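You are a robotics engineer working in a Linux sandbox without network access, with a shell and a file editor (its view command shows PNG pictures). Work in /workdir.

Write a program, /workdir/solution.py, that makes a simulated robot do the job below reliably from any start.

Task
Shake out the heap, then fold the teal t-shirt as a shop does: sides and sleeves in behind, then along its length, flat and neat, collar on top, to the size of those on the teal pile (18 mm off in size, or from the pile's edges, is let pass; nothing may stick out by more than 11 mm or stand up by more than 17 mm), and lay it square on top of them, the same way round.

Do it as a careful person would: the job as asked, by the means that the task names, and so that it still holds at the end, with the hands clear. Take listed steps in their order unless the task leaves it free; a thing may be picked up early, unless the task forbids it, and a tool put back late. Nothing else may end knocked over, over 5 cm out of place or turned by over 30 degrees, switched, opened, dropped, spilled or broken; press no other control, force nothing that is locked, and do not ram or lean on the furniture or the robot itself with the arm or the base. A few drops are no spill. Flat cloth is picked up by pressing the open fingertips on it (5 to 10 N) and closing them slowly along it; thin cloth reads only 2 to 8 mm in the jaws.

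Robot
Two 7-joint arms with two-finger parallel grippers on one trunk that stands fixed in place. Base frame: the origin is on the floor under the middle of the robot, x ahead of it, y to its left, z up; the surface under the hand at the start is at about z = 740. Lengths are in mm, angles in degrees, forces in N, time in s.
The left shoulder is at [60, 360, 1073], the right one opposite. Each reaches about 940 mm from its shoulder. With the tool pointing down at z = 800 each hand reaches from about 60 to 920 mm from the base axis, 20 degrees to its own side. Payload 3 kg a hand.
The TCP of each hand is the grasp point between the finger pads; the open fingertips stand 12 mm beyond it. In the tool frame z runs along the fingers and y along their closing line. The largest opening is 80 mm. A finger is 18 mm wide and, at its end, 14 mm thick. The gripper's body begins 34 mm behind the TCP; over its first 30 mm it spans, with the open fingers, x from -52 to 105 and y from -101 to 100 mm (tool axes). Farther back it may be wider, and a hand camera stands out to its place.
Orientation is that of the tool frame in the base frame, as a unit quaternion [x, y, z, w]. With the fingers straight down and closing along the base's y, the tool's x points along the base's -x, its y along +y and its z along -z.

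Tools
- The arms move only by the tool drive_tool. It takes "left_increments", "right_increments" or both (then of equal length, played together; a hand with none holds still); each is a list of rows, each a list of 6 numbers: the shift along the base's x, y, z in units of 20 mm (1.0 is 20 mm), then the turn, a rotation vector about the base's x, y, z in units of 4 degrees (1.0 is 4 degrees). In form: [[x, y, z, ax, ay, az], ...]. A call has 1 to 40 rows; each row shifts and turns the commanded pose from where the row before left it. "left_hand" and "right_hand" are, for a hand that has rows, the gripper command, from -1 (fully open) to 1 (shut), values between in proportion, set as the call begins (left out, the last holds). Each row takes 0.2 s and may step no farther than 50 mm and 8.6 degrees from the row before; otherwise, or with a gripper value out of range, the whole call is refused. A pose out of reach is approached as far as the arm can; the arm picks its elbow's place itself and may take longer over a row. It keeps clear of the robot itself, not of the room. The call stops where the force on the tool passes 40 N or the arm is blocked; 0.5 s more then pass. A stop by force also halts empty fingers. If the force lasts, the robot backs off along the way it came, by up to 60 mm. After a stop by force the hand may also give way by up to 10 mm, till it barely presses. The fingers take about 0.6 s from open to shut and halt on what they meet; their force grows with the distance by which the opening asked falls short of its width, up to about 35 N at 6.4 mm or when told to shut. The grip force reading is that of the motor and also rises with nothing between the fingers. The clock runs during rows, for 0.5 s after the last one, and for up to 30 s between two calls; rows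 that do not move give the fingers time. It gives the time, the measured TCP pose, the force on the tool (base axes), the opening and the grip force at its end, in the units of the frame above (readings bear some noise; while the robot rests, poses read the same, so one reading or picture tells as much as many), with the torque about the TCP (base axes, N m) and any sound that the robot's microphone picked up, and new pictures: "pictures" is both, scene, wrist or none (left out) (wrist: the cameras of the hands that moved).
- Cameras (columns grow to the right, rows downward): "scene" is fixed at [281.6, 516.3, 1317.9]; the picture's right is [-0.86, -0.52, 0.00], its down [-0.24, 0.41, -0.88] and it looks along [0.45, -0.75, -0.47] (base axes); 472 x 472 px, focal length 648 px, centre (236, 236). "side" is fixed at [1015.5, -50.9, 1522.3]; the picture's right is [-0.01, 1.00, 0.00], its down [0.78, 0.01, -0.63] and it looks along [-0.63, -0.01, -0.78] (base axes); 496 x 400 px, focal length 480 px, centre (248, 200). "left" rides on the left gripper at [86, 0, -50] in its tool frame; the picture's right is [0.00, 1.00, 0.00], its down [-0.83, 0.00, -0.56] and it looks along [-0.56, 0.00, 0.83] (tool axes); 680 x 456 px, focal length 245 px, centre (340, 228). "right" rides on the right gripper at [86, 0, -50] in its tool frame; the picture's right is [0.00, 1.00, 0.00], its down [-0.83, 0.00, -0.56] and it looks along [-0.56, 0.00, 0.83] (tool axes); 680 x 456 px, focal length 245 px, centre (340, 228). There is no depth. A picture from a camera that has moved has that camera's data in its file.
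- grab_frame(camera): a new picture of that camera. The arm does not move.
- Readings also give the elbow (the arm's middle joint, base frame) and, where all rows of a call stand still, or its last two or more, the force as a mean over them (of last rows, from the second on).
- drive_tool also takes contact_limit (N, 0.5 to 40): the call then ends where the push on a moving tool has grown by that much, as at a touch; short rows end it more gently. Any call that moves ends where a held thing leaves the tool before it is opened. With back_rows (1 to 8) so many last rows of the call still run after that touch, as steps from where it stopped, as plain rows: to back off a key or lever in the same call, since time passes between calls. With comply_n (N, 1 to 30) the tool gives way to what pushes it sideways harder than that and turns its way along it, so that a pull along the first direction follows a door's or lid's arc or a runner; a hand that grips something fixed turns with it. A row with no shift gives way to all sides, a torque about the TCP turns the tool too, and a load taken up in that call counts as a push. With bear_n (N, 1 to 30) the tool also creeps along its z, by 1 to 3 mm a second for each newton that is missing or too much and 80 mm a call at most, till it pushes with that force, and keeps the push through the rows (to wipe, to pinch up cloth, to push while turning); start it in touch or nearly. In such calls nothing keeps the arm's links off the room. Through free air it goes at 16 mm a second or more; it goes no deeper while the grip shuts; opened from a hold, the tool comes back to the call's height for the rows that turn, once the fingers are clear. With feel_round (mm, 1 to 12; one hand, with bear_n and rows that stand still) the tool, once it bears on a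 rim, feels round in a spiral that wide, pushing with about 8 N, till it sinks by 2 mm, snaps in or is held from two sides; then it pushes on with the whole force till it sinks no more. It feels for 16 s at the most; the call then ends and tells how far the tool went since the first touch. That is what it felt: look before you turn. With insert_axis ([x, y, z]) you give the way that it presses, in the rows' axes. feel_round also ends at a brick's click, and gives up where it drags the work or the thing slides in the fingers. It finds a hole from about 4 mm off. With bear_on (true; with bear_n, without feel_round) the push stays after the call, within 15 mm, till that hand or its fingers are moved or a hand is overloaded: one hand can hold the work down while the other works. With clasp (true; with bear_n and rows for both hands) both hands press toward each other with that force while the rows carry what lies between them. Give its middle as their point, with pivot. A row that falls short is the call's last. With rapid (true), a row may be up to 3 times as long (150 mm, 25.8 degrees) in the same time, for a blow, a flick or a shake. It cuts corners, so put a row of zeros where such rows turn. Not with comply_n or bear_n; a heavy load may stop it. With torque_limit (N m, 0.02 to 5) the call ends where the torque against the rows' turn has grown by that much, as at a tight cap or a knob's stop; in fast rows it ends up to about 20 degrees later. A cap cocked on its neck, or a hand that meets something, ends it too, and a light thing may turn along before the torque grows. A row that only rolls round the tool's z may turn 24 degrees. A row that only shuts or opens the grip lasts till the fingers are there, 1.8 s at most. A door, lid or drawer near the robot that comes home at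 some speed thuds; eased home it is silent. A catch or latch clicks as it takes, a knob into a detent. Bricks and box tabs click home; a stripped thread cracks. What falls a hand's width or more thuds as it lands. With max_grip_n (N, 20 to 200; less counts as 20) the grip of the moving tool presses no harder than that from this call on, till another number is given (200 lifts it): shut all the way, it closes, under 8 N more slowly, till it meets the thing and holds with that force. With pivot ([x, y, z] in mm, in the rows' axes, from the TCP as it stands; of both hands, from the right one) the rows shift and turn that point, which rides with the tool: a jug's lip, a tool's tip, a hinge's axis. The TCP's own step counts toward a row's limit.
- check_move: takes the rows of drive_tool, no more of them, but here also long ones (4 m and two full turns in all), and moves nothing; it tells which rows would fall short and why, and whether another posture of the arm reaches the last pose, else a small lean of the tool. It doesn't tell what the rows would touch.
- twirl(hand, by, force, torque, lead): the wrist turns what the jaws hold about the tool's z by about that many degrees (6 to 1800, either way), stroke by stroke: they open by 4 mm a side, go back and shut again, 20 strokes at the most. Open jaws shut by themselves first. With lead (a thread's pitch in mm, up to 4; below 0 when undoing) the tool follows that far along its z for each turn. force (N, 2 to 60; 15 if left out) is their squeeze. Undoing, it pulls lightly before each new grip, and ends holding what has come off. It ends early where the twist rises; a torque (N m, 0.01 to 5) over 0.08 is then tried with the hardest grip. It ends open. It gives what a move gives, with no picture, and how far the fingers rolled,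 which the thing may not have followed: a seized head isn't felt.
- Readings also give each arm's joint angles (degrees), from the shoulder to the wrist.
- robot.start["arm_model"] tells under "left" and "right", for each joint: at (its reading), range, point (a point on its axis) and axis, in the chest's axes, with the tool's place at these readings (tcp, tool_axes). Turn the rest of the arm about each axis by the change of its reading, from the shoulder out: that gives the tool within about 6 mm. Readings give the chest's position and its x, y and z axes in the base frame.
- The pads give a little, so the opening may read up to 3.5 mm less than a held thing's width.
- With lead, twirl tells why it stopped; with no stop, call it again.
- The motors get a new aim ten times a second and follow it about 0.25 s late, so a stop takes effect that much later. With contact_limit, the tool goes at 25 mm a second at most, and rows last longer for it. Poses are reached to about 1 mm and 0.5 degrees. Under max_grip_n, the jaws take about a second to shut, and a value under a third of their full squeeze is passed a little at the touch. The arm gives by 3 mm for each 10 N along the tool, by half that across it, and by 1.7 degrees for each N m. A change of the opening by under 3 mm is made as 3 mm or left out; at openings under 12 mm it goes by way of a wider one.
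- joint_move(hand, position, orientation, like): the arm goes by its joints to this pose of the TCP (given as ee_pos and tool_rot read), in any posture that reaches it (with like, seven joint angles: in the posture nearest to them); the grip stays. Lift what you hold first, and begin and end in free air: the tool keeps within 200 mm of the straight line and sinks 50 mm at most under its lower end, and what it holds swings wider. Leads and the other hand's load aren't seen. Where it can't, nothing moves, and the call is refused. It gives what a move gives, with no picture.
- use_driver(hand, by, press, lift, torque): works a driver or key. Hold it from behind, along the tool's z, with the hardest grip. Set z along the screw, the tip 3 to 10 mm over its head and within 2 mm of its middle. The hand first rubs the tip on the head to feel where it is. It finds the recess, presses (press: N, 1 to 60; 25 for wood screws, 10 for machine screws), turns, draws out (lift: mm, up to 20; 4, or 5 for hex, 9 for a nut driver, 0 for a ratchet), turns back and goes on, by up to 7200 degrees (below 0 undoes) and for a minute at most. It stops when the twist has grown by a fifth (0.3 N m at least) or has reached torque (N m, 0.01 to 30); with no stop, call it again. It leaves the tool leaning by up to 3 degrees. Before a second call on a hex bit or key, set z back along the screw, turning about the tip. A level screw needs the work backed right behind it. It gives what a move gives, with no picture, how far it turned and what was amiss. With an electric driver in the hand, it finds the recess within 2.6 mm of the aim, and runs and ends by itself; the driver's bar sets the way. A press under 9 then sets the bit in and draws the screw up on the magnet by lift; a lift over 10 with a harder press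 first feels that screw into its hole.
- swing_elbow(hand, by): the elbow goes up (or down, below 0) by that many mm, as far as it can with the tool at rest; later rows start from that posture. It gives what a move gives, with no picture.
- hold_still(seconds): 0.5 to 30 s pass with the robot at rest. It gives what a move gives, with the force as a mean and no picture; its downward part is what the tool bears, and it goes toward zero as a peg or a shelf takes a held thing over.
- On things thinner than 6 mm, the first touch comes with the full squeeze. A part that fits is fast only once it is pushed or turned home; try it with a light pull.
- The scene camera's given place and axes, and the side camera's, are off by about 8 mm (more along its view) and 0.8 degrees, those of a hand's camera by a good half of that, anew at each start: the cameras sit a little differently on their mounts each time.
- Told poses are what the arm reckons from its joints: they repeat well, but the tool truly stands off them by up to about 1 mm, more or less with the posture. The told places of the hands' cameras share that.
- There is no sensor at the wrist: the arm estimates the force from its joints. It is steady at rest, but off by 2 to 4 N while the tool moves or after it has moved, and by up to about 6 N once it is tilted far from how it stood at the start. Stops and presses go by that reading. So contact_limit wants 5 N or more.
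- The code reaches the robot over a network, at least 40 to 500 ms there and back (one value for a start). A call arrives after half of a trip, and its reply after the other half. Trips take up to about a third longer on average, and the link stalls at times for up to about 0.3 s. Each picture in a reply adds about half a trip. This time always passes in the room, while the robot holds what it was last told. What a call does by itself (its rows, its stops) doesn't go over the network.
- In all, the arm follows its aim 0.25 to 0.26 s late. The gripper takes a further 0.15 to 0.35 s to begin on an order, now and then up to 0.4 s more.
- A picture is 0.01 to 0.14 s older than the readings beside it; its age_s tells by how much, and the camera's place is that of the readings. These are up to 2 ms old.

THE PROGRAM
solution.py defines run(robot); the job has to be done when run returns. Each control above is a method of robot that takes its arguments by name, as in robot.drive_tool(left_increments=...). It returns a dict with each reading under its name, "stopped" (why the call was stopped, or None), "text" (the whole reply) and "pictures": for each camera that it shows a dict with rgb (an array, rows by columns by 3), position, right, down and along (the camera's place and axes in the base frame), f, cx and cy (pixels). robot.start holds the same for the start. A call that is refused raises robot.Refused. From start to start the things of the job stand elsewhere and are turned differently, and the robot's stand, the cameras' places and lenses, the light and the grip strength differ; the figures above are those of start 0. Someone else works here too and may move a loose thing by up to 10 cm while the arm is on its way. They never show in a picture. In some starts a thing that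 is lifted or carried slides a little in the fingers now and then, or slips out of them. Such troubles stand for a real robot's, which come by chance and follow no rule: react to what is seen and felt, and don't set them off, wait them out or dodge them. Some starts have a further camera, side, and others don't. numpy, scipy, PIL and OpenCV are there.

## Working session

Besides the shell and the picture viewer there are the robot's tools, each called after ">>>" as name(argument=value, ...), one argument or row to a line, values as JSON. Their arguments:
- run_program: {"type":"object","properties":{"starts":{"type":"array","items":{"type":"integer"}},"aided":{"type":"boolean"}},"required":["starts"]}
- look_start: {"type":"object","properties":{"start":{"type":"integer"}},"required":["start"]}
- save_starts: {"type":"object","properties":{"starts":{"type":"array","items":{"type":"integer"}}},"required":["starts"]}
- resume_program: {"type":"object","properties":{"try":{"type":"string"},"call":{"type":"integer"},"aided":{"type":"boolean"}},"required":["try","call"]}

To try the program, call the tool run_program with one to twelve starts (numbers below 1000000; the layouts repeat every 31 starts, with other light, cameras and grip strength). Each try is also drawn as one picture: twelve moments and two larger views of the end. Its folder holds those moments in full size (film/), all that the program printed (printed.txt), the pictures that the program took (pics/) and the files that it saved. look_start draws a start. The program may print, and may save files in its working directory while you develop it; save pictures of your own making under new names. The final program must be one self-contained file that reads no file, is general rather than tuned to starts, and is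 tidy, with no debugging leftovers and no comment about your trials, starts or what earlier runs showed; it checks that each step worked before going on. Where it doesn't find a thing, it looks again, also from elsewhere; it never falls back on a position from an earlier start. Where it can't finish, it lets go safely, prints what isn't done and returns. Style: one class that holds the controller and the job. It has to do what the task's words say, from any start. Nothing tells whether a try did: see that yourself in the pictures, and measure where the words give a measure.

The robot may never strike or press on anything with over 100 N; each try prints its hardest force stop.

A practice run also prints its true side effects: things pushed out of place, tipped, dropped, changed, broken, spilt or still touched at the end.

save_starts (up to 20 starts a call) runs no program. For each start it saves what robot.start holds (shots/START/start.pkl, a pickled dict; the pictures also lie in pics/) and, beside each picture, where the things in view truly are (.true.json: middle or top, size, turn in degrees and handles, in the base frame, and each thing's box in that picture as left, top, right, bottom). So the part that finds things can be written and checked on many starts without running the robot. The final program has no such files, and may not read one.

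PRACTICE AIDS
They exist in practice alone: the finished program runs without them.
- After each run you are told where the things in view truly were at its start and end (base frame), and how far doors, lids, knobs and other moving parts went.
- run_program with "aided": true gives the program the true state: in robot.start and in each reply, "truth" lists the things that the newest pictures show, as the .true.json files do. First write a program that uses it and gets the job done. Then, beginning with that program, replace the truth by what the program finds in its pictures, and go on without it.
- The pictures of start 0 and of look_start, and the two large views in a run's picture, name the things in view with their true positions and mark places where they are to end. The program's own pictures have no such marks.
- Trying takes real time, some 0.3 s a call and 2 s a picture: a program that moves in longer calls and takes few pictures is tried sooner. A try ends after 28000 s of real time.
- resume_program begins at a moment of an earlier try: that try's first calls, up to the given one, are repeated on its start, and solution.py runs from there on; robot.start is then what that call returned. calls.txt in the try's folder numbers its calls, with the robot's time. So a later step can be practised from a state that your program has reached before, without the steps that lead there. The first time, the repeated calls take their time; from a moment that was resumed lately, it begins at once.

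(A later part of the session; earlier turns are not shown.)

```bash
cd /workdir; cat dev/arm.py; cat dev/log.py; cat dev/exp.py
```

```text
class ShirtFolder:
    def __init__(self, robot):
        self.robot = robot
        self.read = robot.start
        chest = np.array(robot.start["chest position"])
        self.shoulder = {h: chest + robot.start["arm_model"][h]["point"][0] for h in HANDS}
        self.aim = {h: self.measured(h, 0.0) for h in HANDS}
        self.mount = {h: np.zeros(6) for h in HANDS}
        self.table_z = 740.0
        self.pile_z = self.table_z + 41
        self.pile = self.edge = self.middle = self.last_corner = None
        self.missed = np.zeros(2)
        self.laid = False
        self.drawn = 0.0

    # ---- the arms ----

    def measured(self, hand, near_yaw):
        turn = Rotation.from_quat(self.read[hand + "_tool_rot"])
        z = turn.apply([0, 0, 1])
        pose = np.r_[self.read[hand + "_ee_pos"], 0, unit(z[:2]) * np.degrees(np.arccos(np.clip(-z[2], -1, 1)))]
        yaw = (rotation(pose).inv() * turn).as_rotvec(degrees=True)[2]
        pose[3] = near_yaw + wrapped(-yaw - near_yaw)
        return pose

    def stretch(self, hand, pose):
        """How far the wrist is from the shoulder."""
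        lean = np.radians(np.linalg.norm(pose[4:]))
        z = np.r_[np.sin(lean) * unit(pose[4:]), -np.cos(lean)]
        to = pose[:3] - 207 * z - self.shoulder[hand]
        return np.hypot(to @ z, np.linalg.norm(to - (to @ z) * z) - 88)

    def outward(self, hand, point):
        return unit(np.asarray(point[:2]) - self.shoulder[hand][:2])

    def eased(self, hand, pose):
        """The pose, leaned (and at last drawn in) until the arm reaches it."""
        pose = np.array(pose, float)
        pose[2] = max(pose[2], self.table_z + 10)
        out = self.outward(hand, pose)
        side = 1 if hand == "right" else -1
        pose[3] = heading(out) + side * np.clip(side * (pose[3] - heading(out)), -108, 198)
        while self.stretch(hand, pose) < 235 and pose[4:] @ out > -30:
            pose[4:] -= 0.5 * out
        while self.stretch(hand, pose) > 713:
            if pose[4:] @ out < 60:
                pose[4:] += 0.25 * out
            else:
                pose[:2] -= 2 * out
        return pose

    @staticmethod
    def increments(track):
        track = np.array(track)
        turns = Rotation.concatenate([rotation(p) for p in track])
        return np.c_[np.diff(track[:, :3], axis=0) / 20, (turns[1:] * turns[:-1].inv()).as_rotvec(degrees=True) / 4]

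    def drive(self, rows, grip=None, **options):
        arguments = {h + "_increments": r for h, r in rows.items()}
        arguments.update({h + "_hand": float(np.clip(1 - w / 40, -1, 1)) for h, w in (grip or {}).items()})
        self.read = self.robot.drive_tool(**arguments, **options)
        return self.read

    def tracks(self, paths, speed, rapid):
        """Cuts the hands' paths into equally many rows, each within a row's limits."""
        legs = len(next(iter(paths.values())))
        speeds = np.broadcast_to(speed, legs)
        track = {h: [self.aim[h]] for h in paths}
        for leg in range(legs):
            ends = {h: (track[h][-1], self.eased(h, p[leg])) for h, p in paths.items()}
            count = max(1, *(int(np.ceil(np.linalg.norm((b - a)[:3]) / speeds[leg] - 1e-6)) for a, b in ends.values()))
            while True:
                part = {h: [a] + [self.eased(h, a + (b - a) * (i + 1) / count) for i in range(count)]
                        for h, (a, b) in ends.items()}
                for h in part:
                    gap = self.eased(h, part[h][0]) - part[h][0]
                    part[h][1:] = [p - gap * (1 - (i + 1) / count) for i, p in enumerate(part[h][1:])]
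                steps = np.vstack([self.increments(p) for p in part.values()])
                excess = max(np.linalg.norm(steps[:, 3:], axis=1).max() * 4 / 8.4,
                             np.linalg.norm(steps[:, :3], axis=1).max() * 20 / 49.8) / (3 if rapid else 1)
                if excess <= 1:
                    break
                count = max(count + 1, int(count * min(excess, 2)))
            for h in paths:
                track[h] += part[h][1:]
        return track

    def glide(self, paths, speed=48.0, grip=None, rest=0, rapid=False, pictures="none"):
        """Moves one hand or both, in step, through poses; tells whether they got to the last."""
        track = self.tracks({h: np.atleast_2d(np.array(p, float)) for h, p in paths.items()}, speed, rapid)
        track = {h: t + t[-1:] * rest for h, t in track.items()}
        total = len(next(iter(track.values()))) - 1
        for first in range(0, total, 40):
            last = min(first + 40, total)
            reply = self.drive({h: self.increments(t[first:last + 1]).tolist() for h, t in track.items()}, grip,
                               rapid=rapid, pictures=pictures if last == total else "none")
            cut = bool(reply["stopped"]) or "out of reach" in reply["text"]
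            for h in track:
                now = self.measured(h, track[h][last][3] if not cut else self.nearest(track[h][first:last + 1], h)[3])
                self.aim[h] = now if cut or np.linalg.norm((now - track[h][last])[:3]) > 25 else track[h][last]
            if cut:
                break
        return all(np.linalg.norm(self.aim[h] - t[-1]) < 12 for h, t in track.items())

    def nearest(self, poses, hand):
        return min(poses, key=lambda p: np.linalg.norm(p[:3] - self.read[hand + "_ee_pos"]))

    def swing(self, hand, pose):
        """Takes an empty hand to a pose by its joints, with the elbow outward."""
        side = 1 if hand == "right" else -1
        self.read = self.robot.joint_move(hand=hand, position=pose[:3].tolist(),
                                          orientation=rotation(pose).as_quat().tolist(),
                                          like=[-40, 5, 40, 130, 0, 50, float(-side * pose[3])])
        self.aim[hand] = self.measured(hand, pose[3])

    def travel(self, poses, grip=None, pictures="none"):
        """Takes empty hands through free air, by their joints if the straight way is barred."""
        if not self.glide(poses, 100, grip, rest=1, rapid=True, pictures=pictures):
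            for h in sorted(poses, key=lambda h: -abs(poses[h][1])):
                self.swing(h, self.eased(h, poses[h]))
            require(self.glide(poses, 100, grip, rest=1, rapid=True, pictures=pictures), "a hand found no way")

    def reaches(self, paths):
        """Whether the arms can go through these poses, as far as the robot itself is in the way."""
        rows = {h + "_increments": self.increments([self.aim[h], *(self.eased(h, p) for p in path)]).tolist()
                for h, path in paths.items()}
        return "fall short" not in self.robot.check_move(**rows)["text"]

    def moved(self, hand, dz):
        return self.aim[hand] + dz * UP


import os, time, builtins, pickle
_log = open('log.txt', 'a')
def log(*a): builtins.print(*a, file=_log, flush=True)
def ints(v): return [int(round(a)) for a in np.ravel(v)]
START = int(os.getcwd().split('start')[-1].split('_')[0])
class Spy:
    def __init__(s, robot):
        s.r = robot; s.start = robot.start; s.Refused = robot.Refused; s.n = 0; s.t = robot.start['time_s']; s.truth = robot.start.get('truth'); s.pics = []
    def __getattr__(s, name):
        def f(**kw):
            t = time.time(); L = getattr(s.r, name)(**kw); s.n += 1
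            hs = [h for h in HANDS if h + '_increments' in kw and name == 'drive_tool']
            import inspect
            tag = '/'.join([f.function for f in inspect.stack(0)[1:9] if f.function not in ('drive', 'glide', 'run', '<module>', 'carry', 'travel', 'w', '_run_code', 'follow')][:2])
            if hs:
                log(f"#{s.n} {tag} r{len(kw[hs[0]+'_increments'])} t={L['time_s']} ({L['time_s']-s.t:.1f}/{time.time()-t:.0f})", *[f"{h[0]}:{ints(L[h+'_ee_pos'])} F{ints(L[h+'_contact_force'])} w{L[h+'_width']}" for h in hs])
            else: log(f"#{s.n} {tag} {name}", L['text'][:160] if name == 'check_move' else '')
            s.t = L.get('time_s', s.t)
            for l in L['text'].split('\n'):
                if not any(l.startswith(a) for a in ('time_s', 'left_', 'right_', 'chest', 'left joints', 'right joints', 'stops so far')) and hs: log('     !', l[:260])
            if L.get('truth'):
                s.truth = L['truth']
                for t in s.truth:
                    if t['name'] == 'teal t-shirt' and kw.get('pictures', 'none') != 'none' and 'survey' not in tag: log('      C', *[ints(p) for p in t['corners']], [int(np.linalg.norm(np.subtract(t['corners'][i][:2], t['corners'][i+1][:2]))) for i in (0, 1)]); log('      T', *[ints(p) for p in t['own_corners']], 'n', ints(t['neck']), t['lies_open'], t['top_z'], {k: v for k, v in t.items() if k not in ('name', 'corners', 'own_corners', 'neck', 'lies_open', 'top_z', 'centre', 'box')} or '')
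            return L
        return f
    def shirt(s): return [t for t in s.truth if t['name'] == 'teal t-shirt'][0]
def snap(a, name, polys=(), pts=()):
    v = a.view
    pickle.dump((v.cam, v.z, v.origin + 520, list(polys), list(pts)), open(f'snap_{name}.pkl', 'wb'))
RUN = int(os.path.basename(os.getcwd()).split('_')[0]) if os.path.basename(os.getcwd())[0].isdigit() else int(os.environ.get('RUN', 0))
def save(a, name):
    pickle.dump({k: v for k, v in a.__dict__.items() if k not in ('robot', 'view', 'read')}, open(f'state_{name}.pkl', 'wb')); log('STATE', name, a.robot.n)
def restore(robot, path, yaws=None):
    a = Dev.__new__(Dev); a.__dict__.update(pickle.load(open('/workdir/runs/' + path, 'rb')))
    a.robot = Spy(robot); a.read = robot.start
    a.aim = {h: a.measured(h, yaws[h] if yaws else a.aim[h][3]) for h in HANDS}
    return a
def tell(a, note='', cam='left'):
    r = a.robot.r.grab_frame(camera=cam); a.robot.n += 1
    for t in r.get('truth', []):
        if t['name'] == 'teal t-shirt':
            c = np.array(t['corners']); o = np.array(t['own_corners'])
            d = unit(a.aim['left'][:2] - a.aim['right'][:2]); mid = (a.aim['left'][:2] + a.aim['right'][:2]) / 2
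            log('   @', note, 'across', ints(np.sort((c[:, :2] - mid) @ d)), 'hem', ints((o[:2, :2] - mid) @ d), 'cuffs', ints((o[2:, :2] - mid) @ d), ints(o[:, 2]), 'w', a.read['left_width'], a.read['right_width'])
def widths(a, frame):
    p = local(frame, a.outline); lo = p[:, 0].min(); out = []
    for u in range(15, 235, 25):
        v = p[abs(p[:, 0] - lo - u) < 3, 1]
        out.append(f'{v.min():.0f}/{v.max():.0f}' if len(v) else '-')
    log('   widths', *out, 'length', int(p[:, 0].max() - lo), 'max', int(np.ptp(p[:, 1])))
def scan(a, name, centre, z=0, hand='left', height=260):
    cams = []
    for d in ((-50, 0), (0, 55), (50, 0), (0, -55)):
        a.glide({hand: a.overhead(hand, np.asarray(centre[:2]) + d, height + z)}, rapid=True, speed=100, rest=2, pictures="wrist")
        cams.append(a.camera(hand))
    pickle.dump((cams, np.asarray(centre[:2]), 740 + z), open(f'scan_{name}.pkl', 'wb'))

_print = print
def print(*a): log('PRINT', *a); _print(*a)
class Dev(ShirtFolder):
    k = 0; SCAN = False
    def shot(a, name, polys=(), pts=()):
        a.k += 1; snap(a, f'{a.k:02d}{name}', polys, pts)
    def plan(a):
        super().plan(); log('pile', a.pile, a.pile_size, 'edge', ints(a.edge), 'work', ints(a.work), 'strip', ints(a.strip))
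    def see_pile(a, *x):
        r = super().see_pile(*x)
        log('PILE', r, r and (a.pile.round(1), ints(a.pile_size)), 'drawn', int(a.drawn), [(ints(x['centre'][:2]), x['yaw']) for x in a.robot.truth or [] if x['name'].startswith('folded')])
        return r
    def pinch(a, poses, opening, *x):
        import inspect
        if inspect.stack(0)[1].function == 'take_corner' and poses['left'] is not None: a.shot('corner', [], [poses['left'][:2]])
        super().pinch(poses, opening, *x)
        if inspect.stack(0)[1].function == 'take_middle': log('   joints', *[(ints(a.read[h + '_joint angles']), ints(a.read[h + '_elbow'])) for h in HANDS], getattr(a, 'room', 0), getattr(a, 'aside', 0), 'CREPT', round(getattr(a, 'crept', 0), 1))
    def see_shirt(a, model, *x, **k):
        import inspect
        q = super().see_shirt(model, *x, **k); name = {'open_shirt': 'diag', 'spread': 'flat', 'fold_near_side': 'one', 'take_middle': 'two'}.get(inspect.stack(0)[1].function, 'x')
        log('fit', name, round(q, 2), ints(a.frame), a.face_up); a.shot(name, [place(a.frame, model[0])], [a.aim['right'][:2]]); save(a, f'{a.k:02d}{name}')
        return q
    def pat(a):
        save(a, 'laid')
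        if a.SCAN: scan(a, 'laid', a.pile, 41, 'right')
        super().pat()
        if a.SCAN: scan(a, 'pat', a.pile, 41, 'right')
    def check_stack(a):
        try: super().check_stack()
        finally:
            if a.outline is not None:
                widths(a, a.pile); p = local(a.pile, a.outline); log('STACK', ints(p.min(0)), ints(p.max(0)), 'print', [ints(local(a.pile, m)) for _, m in a.view.prints(4000)])
            t = a.robot.truth
            if t:
                sh = [x for x in t if x['name'] == 'teal t-shirt']; pl = [x for x in t if x['name'].startswith('folded')]
                if sh: log('   TRUE corners', *[ints(local(a.pile, c[:2])) for c in sh[0]['corners']], 'hem', *[ints(local(a.pile, c[:2])) for c in sh[0]['own_corners'][:2]], 'neck', ints(local(a.pile, sh[0]['neck'][:2])), 'top', sh[0]['top_z'] - 781, 'pile', [(ints(x['centre'][:2]), x['yaw']) for x in pl])
            a.shot('stack', [place(a.pile, box(244, 215))]); save(a, f'{a.k:02d}stack')
def run(robot):
    a = Dev(Spy(robot)); a.survey(); a.plan(); home = a.pile.copy()
    for d in (40, 100):
        d = min(d, local(a.edge, home[:2])[0] - 100)
        goal = a.pile[0] - d
        a.shortfall = lambda margin: max(0, int(a.pile[0] - goal + margin))
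        log('DRAW', d, a.succeeds(a.draw_pile_near), a.pile - home)
        log('PUSH', a.succeeds(a.push_pile_back), a.pile - home, a.drawn)
```

```bash
cd /workdir; sed -n 1,270p dev/job.py
```

```text
    # ---- hands on cloth ----

    def touching(self, hand, point, yaw):
        """The pose in which both fingertips touch the table at a point, leaned as far as the reach asks."""
        camera = ray(yaw + 180)
        out = camera @ self.outward(hand, point)
        way = np.sign(out) * camera
        for lean in range(int(min(32 if out > 0 else 15, 7 + 30 * abs(out))) + 1):
            sin, cos = np.sin(np.radians(lean)), np.cos(np.radians(lean))
            pose = np.r_[np.asarray(point) - 12 * sin * way, self.table_z + 12 * cos + 6 * sin, yaw, lean * way]
            if 236 < self.stretch(hand, pose) < 711:
                return pose
        return None

    def grip_pose(self, hand, point, closing, slack):
        """A touching pose that closes along a heading, give or take a slack; None if out of reach."""
        azimuth = heading(self.outward(hand, point))
        side = 1 if hand == "right" else -1
        for off in sorted(np.arange(-slack, slack + 1, 5), key=abs):
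            pose = self.touching(hand, point, azimuth + side * ((side * (closing + off - 90 - azimuth) - 22) % 180 + 22))
            if pose is not None:
                return pose
        return None

    def holding(self, *hands):
        return all(0.9 < self.read[h + "_width"] < 25 for h in hands)

    def pinch(self, poses, opening, thick=3.0, force=7):
        """Presses the open fingertips on the cloth and closes them."""
        require(all(p is not None for p in poses.values()), "the cloth lies out of reach")
        grip = {h: opening for h in poses}
        if any(self.aim[h][2] < p[2] + 110 for h, p in poses.items()):
            self.glide({h: self.moved(h, max(p[2] + 110 - self.aim[h][2], 0)) for h, p in poses.items()}, grip=grip)
        if not self.glide({h: [p + 90 * UP, p + (thick + 25) * UP] for h, p in poses.items()}, (90, 35), grip, 1, True):
            self.travel({h: p + 90 * UP for h, p in poses.items()}, grip)
        require(self.glide({h: p + thick * UP for h, p in poses.items()}, 13), "a hand did not get to the cloth")
        still, shut = {h: [[0] * 6] for h in poses}, {h: 0 for h in poses}
        if self.drive(still, shut, bear_n=force)["stopped"]:
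            for _ in range(3):
                if not self.drive(still, shut)["stopped"]:
                    break
            force = 0
        for h in poses:
            self.aim[h] = self.measured(h, self.aim[h][3]) - 0.3 * force * UP
        require(self.holding(*poses), "a pinch came up empty")

    def carry(self, paths, *pace, **options):
        """Moves hands that hold the cloth."""
        arrived = self.glide(paths, *pace, **options)
        require(self.holding(*paths), "the cloth slipped out of a hand")
        require(arrived, "an arm was stopped on its way")

    def shake(self, hands, times):
        self.carry({h: [self.moved(h, -self.SHAKE), self.aim[h]] * times for h in hands}, 130, rapid=True)

    def let_go(self, hands, opening, rise=90):
        self.drive({h: [[0] * 6] for h in hands}, {h: opening for h in hands})
        self.glide({h: self.moved(h, rise) for h in hands}, 45)

    def withdraw(self, hands):
        """Takes empty hands away from each other, then out to their sides."""
        for h in hands:
            apart = (self.aim[h] - self.aim[HANDS[h == "left"]])[:2]
            if np.linalg.norm(apart) < 280:
                self.glide({h: self.aim[h] + np.r_[70 * unit(apart), 40, 0, 0, 0]}, 30)
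        for h in sorted(hands, reverse=True):
            self.swing(h, self.park(h))

    def lay_out(self, hand):
        """Lets the shirt hang from one hand, and lays it along the table with the held corner last."""
        first, end = (150, 380) if hand == "left" else (420, 60)
        yaw = self.aim[hand][3]
        self.glide({hand: [np.r_[self.aim[hand][:2], self.table_z + 520, yaw, 0, 0],
                           np.r_[self.at(self.line, self.start + first, 480), yaw, 0, 0],
                           np.r_[self.at(self.line, self.start + end, 25), yaw, 0, 0]]})
        self.middle, self.last_corner = self.at(self.line, self.start + 220), self.aim[hand][:2]
        self.let_go([hand], 70, 120)
        self.withdraw([hand])

    def put_down(self):
        """Lays what is still held on the table, and takes both hands away."""
        laden = [h for h in HANDS if self.holding(h) and self.aim[h][2] > self.table_z + 45][:1]
        others = [h for h in HANDS if h not in laden]
        self.let_go(others, 70, 100)
        self.withdraw(others)
        for hand in laden:
            self.lay_out(hand)

    # ---- looking ----

    def camera(self, hand):
        return corrected(self.read["pictures"][hand], self.mount[hand])

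    @staticmethod
    def park(hand):
        side = 1 if hand == "left" else -1
        return np.array([500, side * 400, 1020, -side * 130, 0, 0], float)

    def overhead(self, hand, point, height):
        """The pose that puts a hand's camera above a point, looking down."""
        azimuth = heading(self.outward(hand, point))
        yaw = np.clip(-180, azimuth - 200, azimuth - 150) if hand == "left" else np.clip(180, azimuth + 150, azimuth + 200)
        way = ray(yaw + 180)
        return np.r_[np.asarray(point) - 75 * way, self.table_z + height - 88, yaw, 34 * way]

    def look(self, hand, point, height, z=4):
        poses = {hand: self.overhead(hand, point, height)}
        other = HANDS[hand == "left"]
        if not self.holding(other):
            poses[other] = self.park(other)
        self.travel(poses, {h: 80 for h in poses}, "wrist")
        self.view = TopView(self.camera(hand), self.table_z + z, point)
        return self.view

    def see_pile(self, z=30):
        """Finds the top shirt of the pile from above, looking from several places if need be."""
        first = np.array([620, -260]) if self.pile is None else self.pile[:2]
        for shift in ((0, 0), (-60, 120), (-60, -140), (90, 0)):
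            found = find_pile(self.look("right", first + shift, 470, z))
            if found:
                self.pile, self.pile_size = found
                return True
        return False

    def shirt_outline(self, view):
        """The outline of the teal cloth that is not the pile, or None."""
        corners = place(self.pile, box(*(self.pile_size + 36)))
        eye = view.cam["position"]
        shadow = [eye[:2] + (corners - eye[:2]) * (eye[2] - view.z) / (eye[2] - z) for z in (self.table_z, self.pile_z)]
        hull = cv2.convexHull(np.vstack(shadow).astype("f4"))[:, 0]
        found = view.outlines(view.teal & (1 - view.fill(hull)), 9000)
        return found[0] if found else None

    def survey(self):
        """Calibrates the hand cameras, and finds the pile, the heap and the table's edge."""
        shots = []
        for left, right in (([560, 250, 1200, 0, -12, 0], [540, -250, 1200, 0, -12, 0]),
                            ([600, 200, 1180, -90, 0, 15], [600, -200, 1180, 90, 0, -15]),
                            ([640, 130, 1000, -180, 20, -15], [600, -220, 1000, 175, 20, 0]),
                            ([600, 200, 1200, -180, 30, 0], [560, -220, 1200, 175, 30, 0])):
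            self.travel({"left": np.array(left), "right": np.array(right)}, pictures="wrist")
            shots += [(h, self.read["pictures"][h]) for h in HANDS]
        self.mount = calibrate(shots, self.table_z, (650, -50))
        cams = [corrected(cam, self.mount[h]) for h, cam in shots]
        require(self.see_pile(), "the pile is not in sight")
        outlines = (self.shirt_outline(TopView(cam, self.table_z + 10, (650, 0))) for cam in cams[::-2] + cams[-2::-2])
        self.middle = next((outline.mean(0) for outline in outlines if outline is not None), self.pile[:2])
        self.edge = find_table([TopView(c, self.table_z, (600, 50), 600, 4) for c in cams[:4] + cams[6:]], self.middle)

    def see_shirt(self, model, point, height, headings=range(0, 360, 8)):
        """Fits a model edge to the shirt; gives the share of it that fits."""
        view = self.look("left", point, height)
        self.outline = self.shirt_outline(view)
        require(self.outline is not None, "the shirt is not where it was laid")
        self.model, self.middle = model, self.outline.mean(0)
        self.frame, miss = match(model, self.outline, headings)
        self.face_up = any(encloses(self.outline, middle) for _, middle in view.prints())
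        return np.mean(miss < 10)

    def spot(self, point, within=130):
        """Where a point of the pattern lies, going by the part of the outline round it; also the heading there."""
        weights = np.exp(-(np.linalg.norm(self.model[0] - point, axis=1) / within) ** 2) + 0.004
        frame = settle(self.model, self.outline, self.frame, (30, 20, 12, 8, 8), weights)[0]
        return place(frame, point), frame[2]

    def side_line(self, v):
        """The frame of the straight line through a folded side."""
        p = local(self.frame, trace(self.outline, 3.0)[0])
        p = p[(abs(p[:, 1] - v) < 45) & (p[:, 0] > 60) & (p[:, 0] < 450)]
        require(len(p) > 50, "a folded side is not in sight")
        slope, offset = np.polyfit(p[:, 0], p[:, 1], 1)
        return np.r_[place(self.frame, (0, offset)), self.frame[2] + np.degrees(np.arctan(slope))]

    # ---- shaking out ----

    def at(self, depth, side, z=None):
        """A place given by its depth from the table's edge and its way along that edge."""
        p = place(self.edge, (depth, side))
        return p if z is None else np.r_[p, self.table_z + z]

    def plan(self):
        self.near = self.edge[:2] @ ray(self.edge[2])
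        pile_side = local(self.edge, place(self.pile, box(*self.pile_size)))[:, 1].max()
        self.hem_side = max(pile_side + 55, -130)
        self.depth = max(200, 600 - self.near)
        self.line = self.depth - 50
        self.start = max(self.hem_side + 110, 30)
        self.work = np.r_[self.at(np.clip(285, 560 - self.near, 675 - self.near), self.hem_side + 478), self.edge[2] - 90]
        self.strip = np.r_[self.at(max(14, self.NEAR - self.near) + CREASE, max(pile_side + 38, -130) + 478), self.edge[2] - 90]

    def take_from_pile(self):
        pose = self.grip_pose("right", place(self.pile, (50, -40)), self.pile[2], 90)
        self.laid = False
        self.pinch({"right": pose if pose is None else pose + (self.pile_z - self.table_z) * UP}, 80, 22)
        self.put_down()

    def take_corner(self):
        """Pinches the shirt with the left hand by a sleeve's tip, the corner laid down last or the sharpest one."""
        for point, height in ((self.middle, 400), (place(self.work, (240, 0)), 560), (self.pile[:2] + (0, 150), 560)):
            outline = self.shirt_outline(self.look("left", point, height, z=8))
            if outline is not None:
                break
        self.laid = outline is None
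        require(not self.laid, "the shirt is not in sight on the table")
        self.middle = outline.mean(0)
        corners = tips(outline)
        grips = [(tip - 22 * way, heading(way) + 90, 80) for tip, way in corners]
        if self.last_corner is not None:
            tip, way = min(corners, key=lambda corner: np.linalg.norm(corner[0] - self.last_corner))
            grips.insert(0, (tip - 14 * way, heading(way), 44))
        for side in (1, -1):
            frame, miss = match(sleeve(side), outline)
            if np.mean(miss < 8) > 0.84:
                grips.insert(0, (place(frame, (123, 250 * side)), frame[2] + 104 * side, 44))
        missed, self.missed, self.last_corner = self.missed, np.zeros(2), None
        for point, closing, opening in grips:
            pose = self.grip_pose("left", point, closing, 30)
            if pose is not None and local(self.edge, point)[0] > 15 and np.linalg.norm(point - missed) > 30:
                self.missed = point
                self.pinch({"left": pose}, opening)
                self.missed = np.zeros(2)
                return
        raise RuntimeError("no corner of the shirt lies within reach")

    def take_tail(self):
        """Shakes the shirt by the corner in the left hand, draws it along the table and takes its far end too."""
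        yaw, line, start = np.clip(self.aim["left"][3], -150, -40), self.line, self.start
        self.carry({"left": [self.moved("left", 150), np.r_[self.at(line, start - 20, 575), yaw, 0, 0]]}, 70, rapid=True)
        self.shake(["left"], 2)
        self.carry({"left": [np.r_[self.at(line, start + run, 60), yaw, 0, 0] for run in (500, 581)]})
        outline = self.shirt_outline(self.look("right", self.at(line, start + 150), 330))
        require(outline is not None, "the shirt's tail is not in sight")
        self.middle = outline.mean(0)
        tip = outline[np.argmax(np.linalg.norm(outline - self.aim["left"][:2], axis=1))]
        way = unit(tip - outline[np.linalg.norm(outline - tip, axis=1) < 45].mean(0))
        require(np.linalg.norm(tip - self.aim["left"][:2]) > 200, "the shirt did not fall open")
        self.pinch({"right": self.grip_pose("right", tip - 14 * way, heading(way), 45)}, 44)

    def lay_diagonal(self, span, side):
        """Shakes the shirt between both hands and lays it down, toward the robot (side 1) or away from it (-1)."""
        sides = {"right": self.hem_side + 10, "left": self.hem_side + 10 + span}
        first, end = (min(self.depth + 220, 850 - self.near), self.depth - 150)[::side]

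        def pose(h, depth, z, slack=0):
            return np.r_[self.at(depth, sides[h] - (slack if h == "left" else 0), z), self.aim[h][3], 0, 0]

        self.carry({h: [self.moved(h, 90), pose(h, self.depth, 440)] for h in HANDS}, 60, rapid=True)
        self.shake(HANDS, 2)
        self.carry({h: [pose(h, first, 350), pose(h, end + 30 * side, 40), pose(h, end, 22, 15)] for h in HANDS})
        corner = self.aim["left"][:2]
        self.let_go(["left"], 70)
        return corner

    def lay(self, ends, way, height, tension, shakes=0, lead=0):
        """Lifts what the hands hold, and lays it down in a direction until they stand at their ends (x, y, yaw)."""
        middle = np.mean([end[:2] for end in ends.values()], axis=0)

        def pose(h, back, z, pull):
            p = ends[h][:2] + unit(ends[h][:2] - middle) * pull / 2
            return np.r_[p - back * way, self.table_z + z, ends[h][2], 0, 0]

        run = height - 8 + lead
        self.carry({h: [self.moved(h, 25), pose(h, run, height + 30 * bool(shakes), tension)] for h in HANDS},
                   (25, 48), rest=0 if shakes else 3)
        if shakes:
            self.shake(HANDS, shakes)
        self.carry({h: [pose(h, run * 0.4 + 8, height * 0.4 + 13, tension), pose(h, 22, 30, tension), pose(h, 14, 22, 0)]
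                    for h in HANDS}, (42, 30, 14))
```

```bash
cd /workdir; sed -n 270,520p dev/job.py
```

```text
    def spread(self, side, hem=462):
        """Takes shoulder and hem of one side, shakes the shirt and lays that side down last, farthest away."""
        held = {"left": np.array([60, 128]), "right": np.array([hem, 158])}
        self.pinch({h: self.grip_pose(h, self.spot(held[h] * [1, side])[0], self.frame[2] + 90, 90)
                    for h in HANDS if not self.holding(h)}, 44)
        turn = wrapped(self.work[2] - self.frame[2])
        ends = {h: np.r_[place(self.work, held[h]), self.aim[h][3] + turn] for h in HANDS}
        self.carry({h: self.moved(h, 95) for h in HANDS})
        self.lay(ends, across(ray(self.work[2])), 420, 14, 2, 25)
        self.let_go(HANDS, 50)
        require(self.see_shirt(trace(pattern()), place(self.work, (240, 0)), 520) > 0.42
                and abs(wrapped(self.frame[2] - self.work[2])) < 30, "the shirt does not lie flat")

    def open_shirt(self):
        """Lays the shirt down until a sleeve lies on top and the right hand has the hem of its side; spreads it."""
        span = min(np.linalg.norm(self.aim["left"][:2] - self.aim["right"][:2]) + 55, 490)
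        for side in (1, -1):
            corner = self.lay_diagonal(span, side)
            share = self.see_shirt(sleeve(side), self.at(self.depth, self.hem_side + 280), 520,
                                   self.edge[2] - 90 - side * np.arange(20, 70, 6))
            u, v = local(self.frame, self.aim["right"][:2])
            if share > 0.8 and 320 < u < 520 and abs(side * v - 160) < 55:
                return self.spread(side, min(u + 35, 462))
            if side == 1:
                self.pinch({"left": self.grip_pose("left", corner, self.edge[2] + 90, 90)}, 60)
        self.swing("left", self.park("left"))
        self.lay_out("right")
        raise RuntimeError("the hands did not hold a sleeve and the hem")

    def shake_out(self):
        self.take_corner()
        self.take_tail()
        self.open_shirt()
        if not self.face_up:
            self.spread(-1)
            require(self.face_up, "the shirt does not lie face up")

    # ---- folding ----

    def fold_near_side(self):
        held = {"left": (46, -CREASE), "right": (464, -CREASE)}
        spots = {h: self.spot(held[h]) for h in HANDS}
        self.pinch({h: self.grip_pose(h, point, turn + 90, 20) for h, (point, turn) in spots.items()}, 44)
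        ends = {h: np.r_[place(self.strip, held[h]), self.aim[h][3] + wrapped(self.strip[2] - spots[h][1])] for h in HANDS}
        self.lay(ends, -across(ray(self.strip[2])), 385, 20, 1, 30)
        self.let_go(HANDS, 34, 70)
        require(self.see_shirt(trace(pattern(CREASE)), place(self.strip, (240, 0)), 470) > 0.8 and self.face_up,
                "the first side did not fold in cleanly")

    def fold_far_side(self):
        line = self.side_line(-CREASE)
        points = {h: place(line, (local(line, self.spot((u, CREASE))[0])[0], 2 * CREASE)) for h, u in zip(HANDS, (46, 464))}
        way = across(ray(line[2]))
        self.pinch({h: self.grip_pose(h, points[h], heading(way), 20) for h in HANDS}, 44)
        self.lay({h: np.r_[points[h], self.aim[h][3]] for h in HANDS}, way, 191, 20)
        self.let_go(HANDS, 34, 70)

    def pair(self, frame, half, z, roll=0, pitch=0):
        """Both hands to either side of a frame's axis, leaned inward, and leaned so that they reach and have room."""
        points = dict(zip(HANDS, place(frame, [(0, half), (0, -half)])))
        axes = np.r_[0, 0, frame[2]]
        lean, out = np.array([pitch, -roll], float), local(axes, self.outward("left", points["left"]))
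        while np.linalg.norm(lean) < 66 and self.stretch("left", np.r_[points["left"], z, 0, place(axes, lean)]) > 711:
            lean += 0.5 * unit(75 * out - lean)
        leans = dict(zip(HANDS, place(axes, [lean, lean * [1, -1]])))
        aside = ray(heading(self.outward("right", points["right"])) + self.aside)
        gap = (points["left"] - points["right"] - 3.5 * (leans["left"] - leans["right"])) @ aside
        leans["left"] -= min(max(self.room - gap, 0) / 3.5, 45) * aside
        return {h: leaned(points[h], z, frame[2] + turn, leans[h]) for h, turn in zip(HANDS, (-90, 90))}

    def follow(self, steps, *pace, **options):
        """Carries the cloth with both hands close together, with more room between the wrists where they meet."""
        while True:
            poses = [self.pair(*step) for step in steps]
            arrived = self.glide({h: [p[h] for p in poses] for h in HANDS}, *pace, **options)
            require(self.holding(*HANDS), "the cloth slipped out of a hand")
            if arrived:
                return
            require(self.room < 300, "an arm was stopped on its way")
            self.room += 25
            gone = np.argmin([np.linalg.norm((p["right"] - self.aim["right"])[:3]) for p in poses])
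            steps, pace = steps[gone:], (30,)

    def take_middle(self):
        """Pinches both edges of the strip where it is to be folded; gives the frame there, heading to the collar."""
        self.withdraw(HANDS)
        require(self.see_shirt(trace(pattern(CREASE, CREASE)), place(self.strip, (240, 0)), 450) > 0.85 and self.face_up,
                "the second side did not fold in cleanly")
        axis = (self.side_line(-CREASE) + self.side_line(CREASE)) / 2
        p = local(axis, self.outline)
        u = (p[:, 0].min() + np.median(p[(p[:, 0] > p[:, 0].max() - 30) & (abs(p[:, 1]) < 80), 0])) / 2 - self.SHIFT
        v = p[abs(p[:, 0] - u) < 20, 1]
        frame, half = np.r_[place(axis, (u, (v.max() + v.min()) / 2)), wrapped(axis[2] + 180)], np.ptp(v) / 2 - self.INSET
        points = dict(zip(HANDS, place(frame, [(0, half), (0, -half)])))
        poses = {h: self.touching(h, points[h], frame[2] + turn) for h, turn in zip(HANDS, (-90, 90))}
        require(all(p is not None for p in poses.values()), "the strip lies out of reach")
        self.swing("left", self.eased("left", poses["left"] + 140 * UP))
        self.pinch({"left": poses["left"]}, 76, 8, 9)
        inward = np.r_[unit(points["left"] - points["right"]), 0, 0, 0, 0]
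        tight = poses["right"] + 18 * inward
        for self.room, self.aside in itertools.product((225, 250, 275, 300), (78, 100, 55)):
            aside = self.pair(frame, half, self.table_z + 52)["left"]
            if self.reaches({"left": [aside] * 3, "right": [self.aim["right"], tight + 90 * UP, tight]}):
                break
        self.carry({"left": [self.moved("left", 15), aside]}, 25)
        self.travel({"right": poses["right"] + 110 * UP}, {"right": 76}, "wrist")
        outline = self.shirt_outline(TopView(self.camera("right"), self.table_z + 4, points["right"]))
        require(outline is not None, "the strip's far edge is not in sight")
        p = local(frame, outline)
        self.crept = p[abs(p[:, 0]) < 20, 1].min() + half + self.INSET
        self.pinch({"right": poses["right"] + np.clip(self.crept, 0, 15) * inward}, 76, 8, 9)
        self.carry({"right": self.moved("right", 25)}, 25)
        return frame, half

    def over_pile(self, u, v=0):
        return np.r_[place(self.pile, (u, v)), self.pile[2]]

    def fold_onto_pile(self):
        """Lifts the strip by its middle, so that it folds in two, and lays it on the pile from the far end."""
        frame, half = self.take_middle()
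        z, top, span, roll, pitch = self.table_z, self.pile_z, self.SPAN, self.ROLL, self.PITCH
        clear = frame + np.r_[60 * unit((600, 0) - frame[:2]), -8]
        beside = self.over_pile(20, 200)
        self.follow([(frame, half, z + 60), ((frame + clear) / 2, span + 10, z + 180, 12), (clear, span + 5, z + 290, roll)]
                    + [(clear + (beside - clear) * share, span, top + 275, roll) for share in (0.33, 0.66, 1)]
                    + [(self.over_pile(TOUCH_DOWN), span, top + 275, roll)], 32, rest=3)
        self.room = 200
        self.follow([(self.over_pile(TOUCH_DOWN), span, top + 235, roll), (self.over_pile(-3), span, top + 112, roll, pitch / 2),
                     (self.over_pile(-81), span, top + 46, roll, pitch), (self.over_pile(-91), half, top + 30, 0, pitch)],
                    (42, 42, 30, 14))
        self.laid = True
        self.let_go(HANDS, 44, 80)
        self.withdraw(HANDS)

    # ---- at the pile ----

    def pressing(self, u, v):
        pose = self.touching("right", place(self.pile, (u, v)), self.pile[2] + 180)
        require(pose is not None, "the pile lies out of reach")
        return pose + (self.pile_z - self.table_z) * UP

    def shove(self, pose, speed):
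        """Moves the right hand in touch with the pile, going on where a jolt has stopped it."""
        for _ in range(6):
            self.glide({"right": pose}, speed)
            if not self.read["stopped"]:
                return

    def shortfall(self, margin):
        """How far the pile must come for the left hand to reach over its far end."""
        hand = place(self.pile, (TOUCH_DOWN + margin, 60))
        for shift in range(0, 300, 5):
            point = hand - shift * ray(self.edge[2])
            if self.stretch("left", np.r_[point, self.pile_z + 240, 0, 64 * self.outward("left", point)]) < 712:
                break
        return shift

    def draw_pile_near(self):
        """Finds the pile again and, if it is too far for the left hand, slides it nearer."""
        require(self.see_pile(), "the pile is not in sight")
        way = ray(self.edge[2])
        for _ in range(6):
            if self.shortfall(0) == 0:
                return
            before, pose = self.pile[:2], self.pressing(-15, 0)
            self.travel({"right": pose + 50 * UP}, {"right": 80})
            self.glide({"right": pose + 6 * UP}, 15)
            self.shove(pose - 12 * UP, 3)
            self.shove(pose - 12 * UP - np.r_[self.shortfall(12) * way, 0, 0, 0, 0], 6)
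            self.glide({"right": self.moved("right", 90)}, 30)
            require(self.see_pile(), "the pile is not in sight")
            self.drawn += (before - self.pile[:2]) @ way
        require(self.shortfall(-15) == 0, "the pile lies out of reach")

    def push_pile_back(self):
        """Pushes the pile by its lowest shirt to where it stood before it was drawn near."""
        for lean in (28, 22, 22, 16, 16):
            if self.drawn < 25:
                return
            before, way, axis = self.pile[:2].copy(), ray(self.edge[2]), ray(self.pile[2])
            behind, end = (np.r_[point, self.table_z + 19, self.pile[2] + 180, lean * axis]
                           for point in (before - 150 * axis, before - 122 * axis + (self.drawn - 8) * way))
            self.swing("right", behind + 100 * UP)
            if self.glide({"right": behind}, 25, {"right": 80}) and abs(self.aim["right"][2] - behind[2]) < 3:
                self.shove(end, 10)
            back = self.aim["right"] - np.r_[30 * axis, 0, 0, 0, 0]
            self.glide({"right": [back, back + 110 * UP]}, 30)
            self.pile[:2] = before + self.drawn / 2 * way
            require(self.see_pile(30 + 20 * self.laid), "the pile is not in sight")
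            self.drawn -= (self.pile[:2] - before) @ way
        require(self.drawn < 40, "the pile is not back in its place")

    def pat(self):
        path = [self.pressing(u, v) + dz * UP for u, v in self.PATS for dz in (42, 7, 7, 42)]
        self.travel({"right": path[0] + 30 * UP}, {"right": 80})
        self.glide({"right": path}, (45, 18, 18, 42) * (len(path) // 4))

    def check_stack(self):
        view = self.look("right", self.pile[:2], 430, z=52)
        self.outline = next((o for o in view.outlines(view.teal) if encloses(o, self.pile[:2])), None)
        require(self.outline is not None, "the shirt is not on the pile")
        overhang = abs(local(self.pile, self.outline)).max(0) - self.pile_size / 2 - (11, 7)
        offsets = [abs(local(self.pile, middle) - (-45, 0)) / (25, 19) for _, middle in view.prints(4000)]
        require(overhang.max() < 17 and any(offset.max() < 1 for offset in offsets),
                "the shirt does not lie square on the pile")

    SHIFT, INSET, SPAN, PITCH, ROLL, SHAKE, TRIES = 11, 18, 60, 10, 17, 115, 8
    NEAR = 410
    PATS = ((55, 24), (55, -24), (0, -24), (0, 24), (-55, 24), (-55, -24), (-103, -24), (-103, 24))

    def attempt(self):
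        if self.edge is None:
            self.survey()
        else:
            if self.laid:
                self.take_from_pile()
            self.see_pile()
        self.plan()
        self.shake_out()
        self.fold_near_side()
        self.fold_far_side()
        self.draw_pile_near()
        self.fold_onto_pile()
        self.pat()
        self.check_stack()

    def succeeds(self, step):
        try:
            step()
        except (RuntimeError, ValueError, self.robot.Refused) as trouble:
            print(f"Setback: {trouble}.")
            return False
        return True

    def persist(self, step, times, left_undone):
        """Does a step, again if need be; after a setback the hands put down what they hold."""
        for _ in range(times):
            if self.succeeds(step):
                return
            self.succeeds(self.put_down)
        print(f"Not done: {left_undone}.")

    def run(self):
        self.persist(self.attempt, self.TRIES, "the shirt does not lie folded on the pile")
        self.persist(self.push_pile_back, 2, "the pile is not back in its place")
```

```bash
cd /workdir; for d in runs/040_*; do echo == $d; grep 'DRAW\|PUSH\|PRINT' $d/log.txt | cut -c1-200; done; cat dev/kin.py | head -70
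```

```text
== runs/040_start11
DRAW 40 True [-44.25193073  -0.54337365  -0.47015651]
PUSH True [-6.10615371  6.01035264  0.16974602] 7.632225856835134
DRAW 100 True [-111.47186667    6.01856515   -0.26925903]
PUSH True [-6.44517837 18.11582089 -1.06920587] 8.558935077936212
== runs/040_start12
DRAW 40 True [-40.44419032  -0.83414334  -0.61906139]
PUSH True [-5.46416103e+00  2.98457528e+00 -4.21791645e-03] 5.31493543692477
DRAW 61.27885344796164 True [-72.09193687   3.25386598   0.08109756]
PRINT Setback: it found no way there; nothing moved.
PUSH False [-72.09193687   3.25386598   0.08109756] 71.60262638271013
== runs/040_start13
DRAW 40 True [-4.38580174e+01  3.39876785e-02 -3.80568301e-01]
PUSH True [-5.32796135 -0.83569971  1.62983752] 6.59723986088261
DRAW 100 True [-109.53173468   -1.09234044    0.94142089]
PUSH True [-5.55309181 -6.94237558  4.16280711] 7.151226124189179
== runs/040_start14
DRAW 40 True [-40.26667091  -0.52977277  -0.59585217]
PUSH True [-4.61637058  0.82358677  1.05409274] 6.051728960677224
DRAW 100 True [-111.16559016   -0.83111417    0.32879494]
PUSH True [-5.676274    2.47383774  3.02217876] 7.286258027640997
== runs/040_start15
DRAW 40 True [-42.41515377  -0.90072646  -0.08906339]
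PRINT Setback: it found no way there; nothing moved.
PUSH False [-42.41515377  -0.90072646  -0.08906339] 42.14037891250291
DRAW 100 True [-148.53972563   -0.54342383    0.19092728]
PRINT Setback: it found no way there; nothing moved.
PUSH False [-148.53972563   -0.54342383    0.19092728] 148.3728602883071
== runs/040_start19
DRAW 40 True [-39.4020709   -2.20579136  -0.72223631]
PRINT Setback: it found no way there; nothing moved.
PUSH False [-39.4020709   -2.20579136  -0.72223631] 39.57168614392424
DRAW 89.1711632717878 True [-135.54164036   -3.7377077    -1.54218637]
PRINT Setback: it found no way there; nothing moved.
PUSH False [-135.54164036   -3.7377077    -1.54218637] 136.04438645162446
== runs/040_start2
DRAW 40 True [-41.67372454  -0.10589899  -0.40951959]
PUSH True [-5.80844467  5.16097361  0.52696229] 6.086772189101566
DRAW 97.84865813860847 True [-110.36654373    6.75240982    0.77954487]
PRINT Setback: it found no way there; nothing moved.
PUSH False [-110.36654373    6.75240982    0.77954487] 110.98522096912814
== runs/040_start37
DRAW 40 True [-43.1475632   -0.15185577  -0.12173745]
PRINT Setback: it found no way there; nothing moved.
PUSH False [-43.1475632   -0.15185577  -0.12173745] 42.89555006246618
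DRAW 89.20593931898117 True [-139.13800722    1.77569334    0.57790439]
PUSH True [-1.34767874 -3.95671896  6.49943823] 0.5694038763888187
== runs/040_start5
DRAW 40 True [-46.15058873   1.33270265   0.58475883]
PUSH True [-4.06606808 -1.07692579  3.01645172] 4.92857545221716
DRAW 100 True [-109.49865399   -1.91607796    2.58290276]
PRINT Setback: it found no way there; nothing moved.
PUSH False [-109.49865399   -1.91607796    2.58290276] 110.3976978757031
== runs/040_start6
DRAW 40 True [-39.18212182   0.26480547  -0.22688446]
PRINT Setback: it found no way there; nothing moved.
PUSH False [-39.18212182   0.26480547  -0.22688446] 38.49542044907657
DRAW 88.87260210752189 True [-134.41508101    0.29644662   -0.2141011 ]
PUSH True [-1.82490148 -6.34665653  5.38523472] 0.4537280180770864
== runs/040_start68
DRAW 40 True [-46.08768771  -0.60912237   0.09936523]
PRINT Setback: it found no way there; nothing moved.
PUSH False [-46.08768771  -0.60912237   0.09936523] 45.90323547038281
DRAW 83.88491940678944 True [-136.7575323    -1.18688292   -0.35316027]
PRINT Setback: a hand found no way.
PUSH False [-68.51302953  -1.18688292  -0.35316027] 136.4890055401774
== runs/040_start99
DRAW 40 True [-43.26196015  -0.87269796  -0.12113537]
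PRINT Setback: it found no way there; nothing moved.
PUSH False [-43.26196015  -0.87269796  -0.12113537] 42.919542334973926
DRAW 84.7874053623367 True [-135.87357413   -2.37181252   -0.15181658]
PRINT Setback: it found no way there; nothing moved.
PUSH False [-56.47054046  -5.39748794   2.73541045] 56.04661487502881
import numpy as np,pickle
from scipy.spatial.transform import Rotation as R
from scipy.optimize import least_squares
S=pickle.load(open('/workdir/shots/0/start.pkl','rb'))
DOWN=R.from_quat([0,1,0,0])
def ori(yaw=0,pitch=0,roll=0):
    return R.from_euler('z',yaw,degrees=True)*R.from_euler('y',pitch,degrees=True)*R.from_euler('x',roll,degrees=True)*DOWN
def fk(h,q):
    m=S['arm_model'][h]
    Rm=np.eye(3);t=np.zeros(3)
    for a,p,q0,qi in zip(m['axis'],m['point'],m['at'],q):
        a=np.array(a);p=np.array(p)
        r=R.from_rotvec(a/np.linalg.norm(a)*np.radians(qi-q0)).as_matrix()
        t=t+Rm@(p-r@p);Rm=Rm@r
    return Rm@np.array(m['tcp'])+t+[0,0,1073],Rm@np.array(m['tool_axes']).T
def ik(h,p,rot,q0=None):
    m=S['arm_model'][h];rg=np.array(m['range'],float);rg[3,0]=27
    q0=np.array(m['at']) if q0 is None else q0
    def f(q):
        a,b=fk(h,q)
        return np.r_[a-p,np.degrees(R.from_matrix(b@rot.as_matrix().T).as_rotvec())*5,0.002*(q-q0)]
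    r=least_squares(f,np.clip(q0,rg[:,0]+1,rg[:,1]-1),bounds=(rg[:,0],rg[:,1]),max_nfev=40)
    return r.x,np.linalg.norm(r.fun[:6])
if __name__=='__main__':
    for z in (752,850,1000,1200,1300,1400,1500,1600):
        out=[]
        for pitch in (0,-20,-35,-50,-70,-90):
            lo,hi=300,1100
            for _ in range(7):
                mid=(lo+hi)/2
                if ik('left',[60+mid,360,z],ori(0,pitch))[1]<1.5: lo=mid
                else: hi=mid
            out.append(round(lo))
        print(z,out)
```

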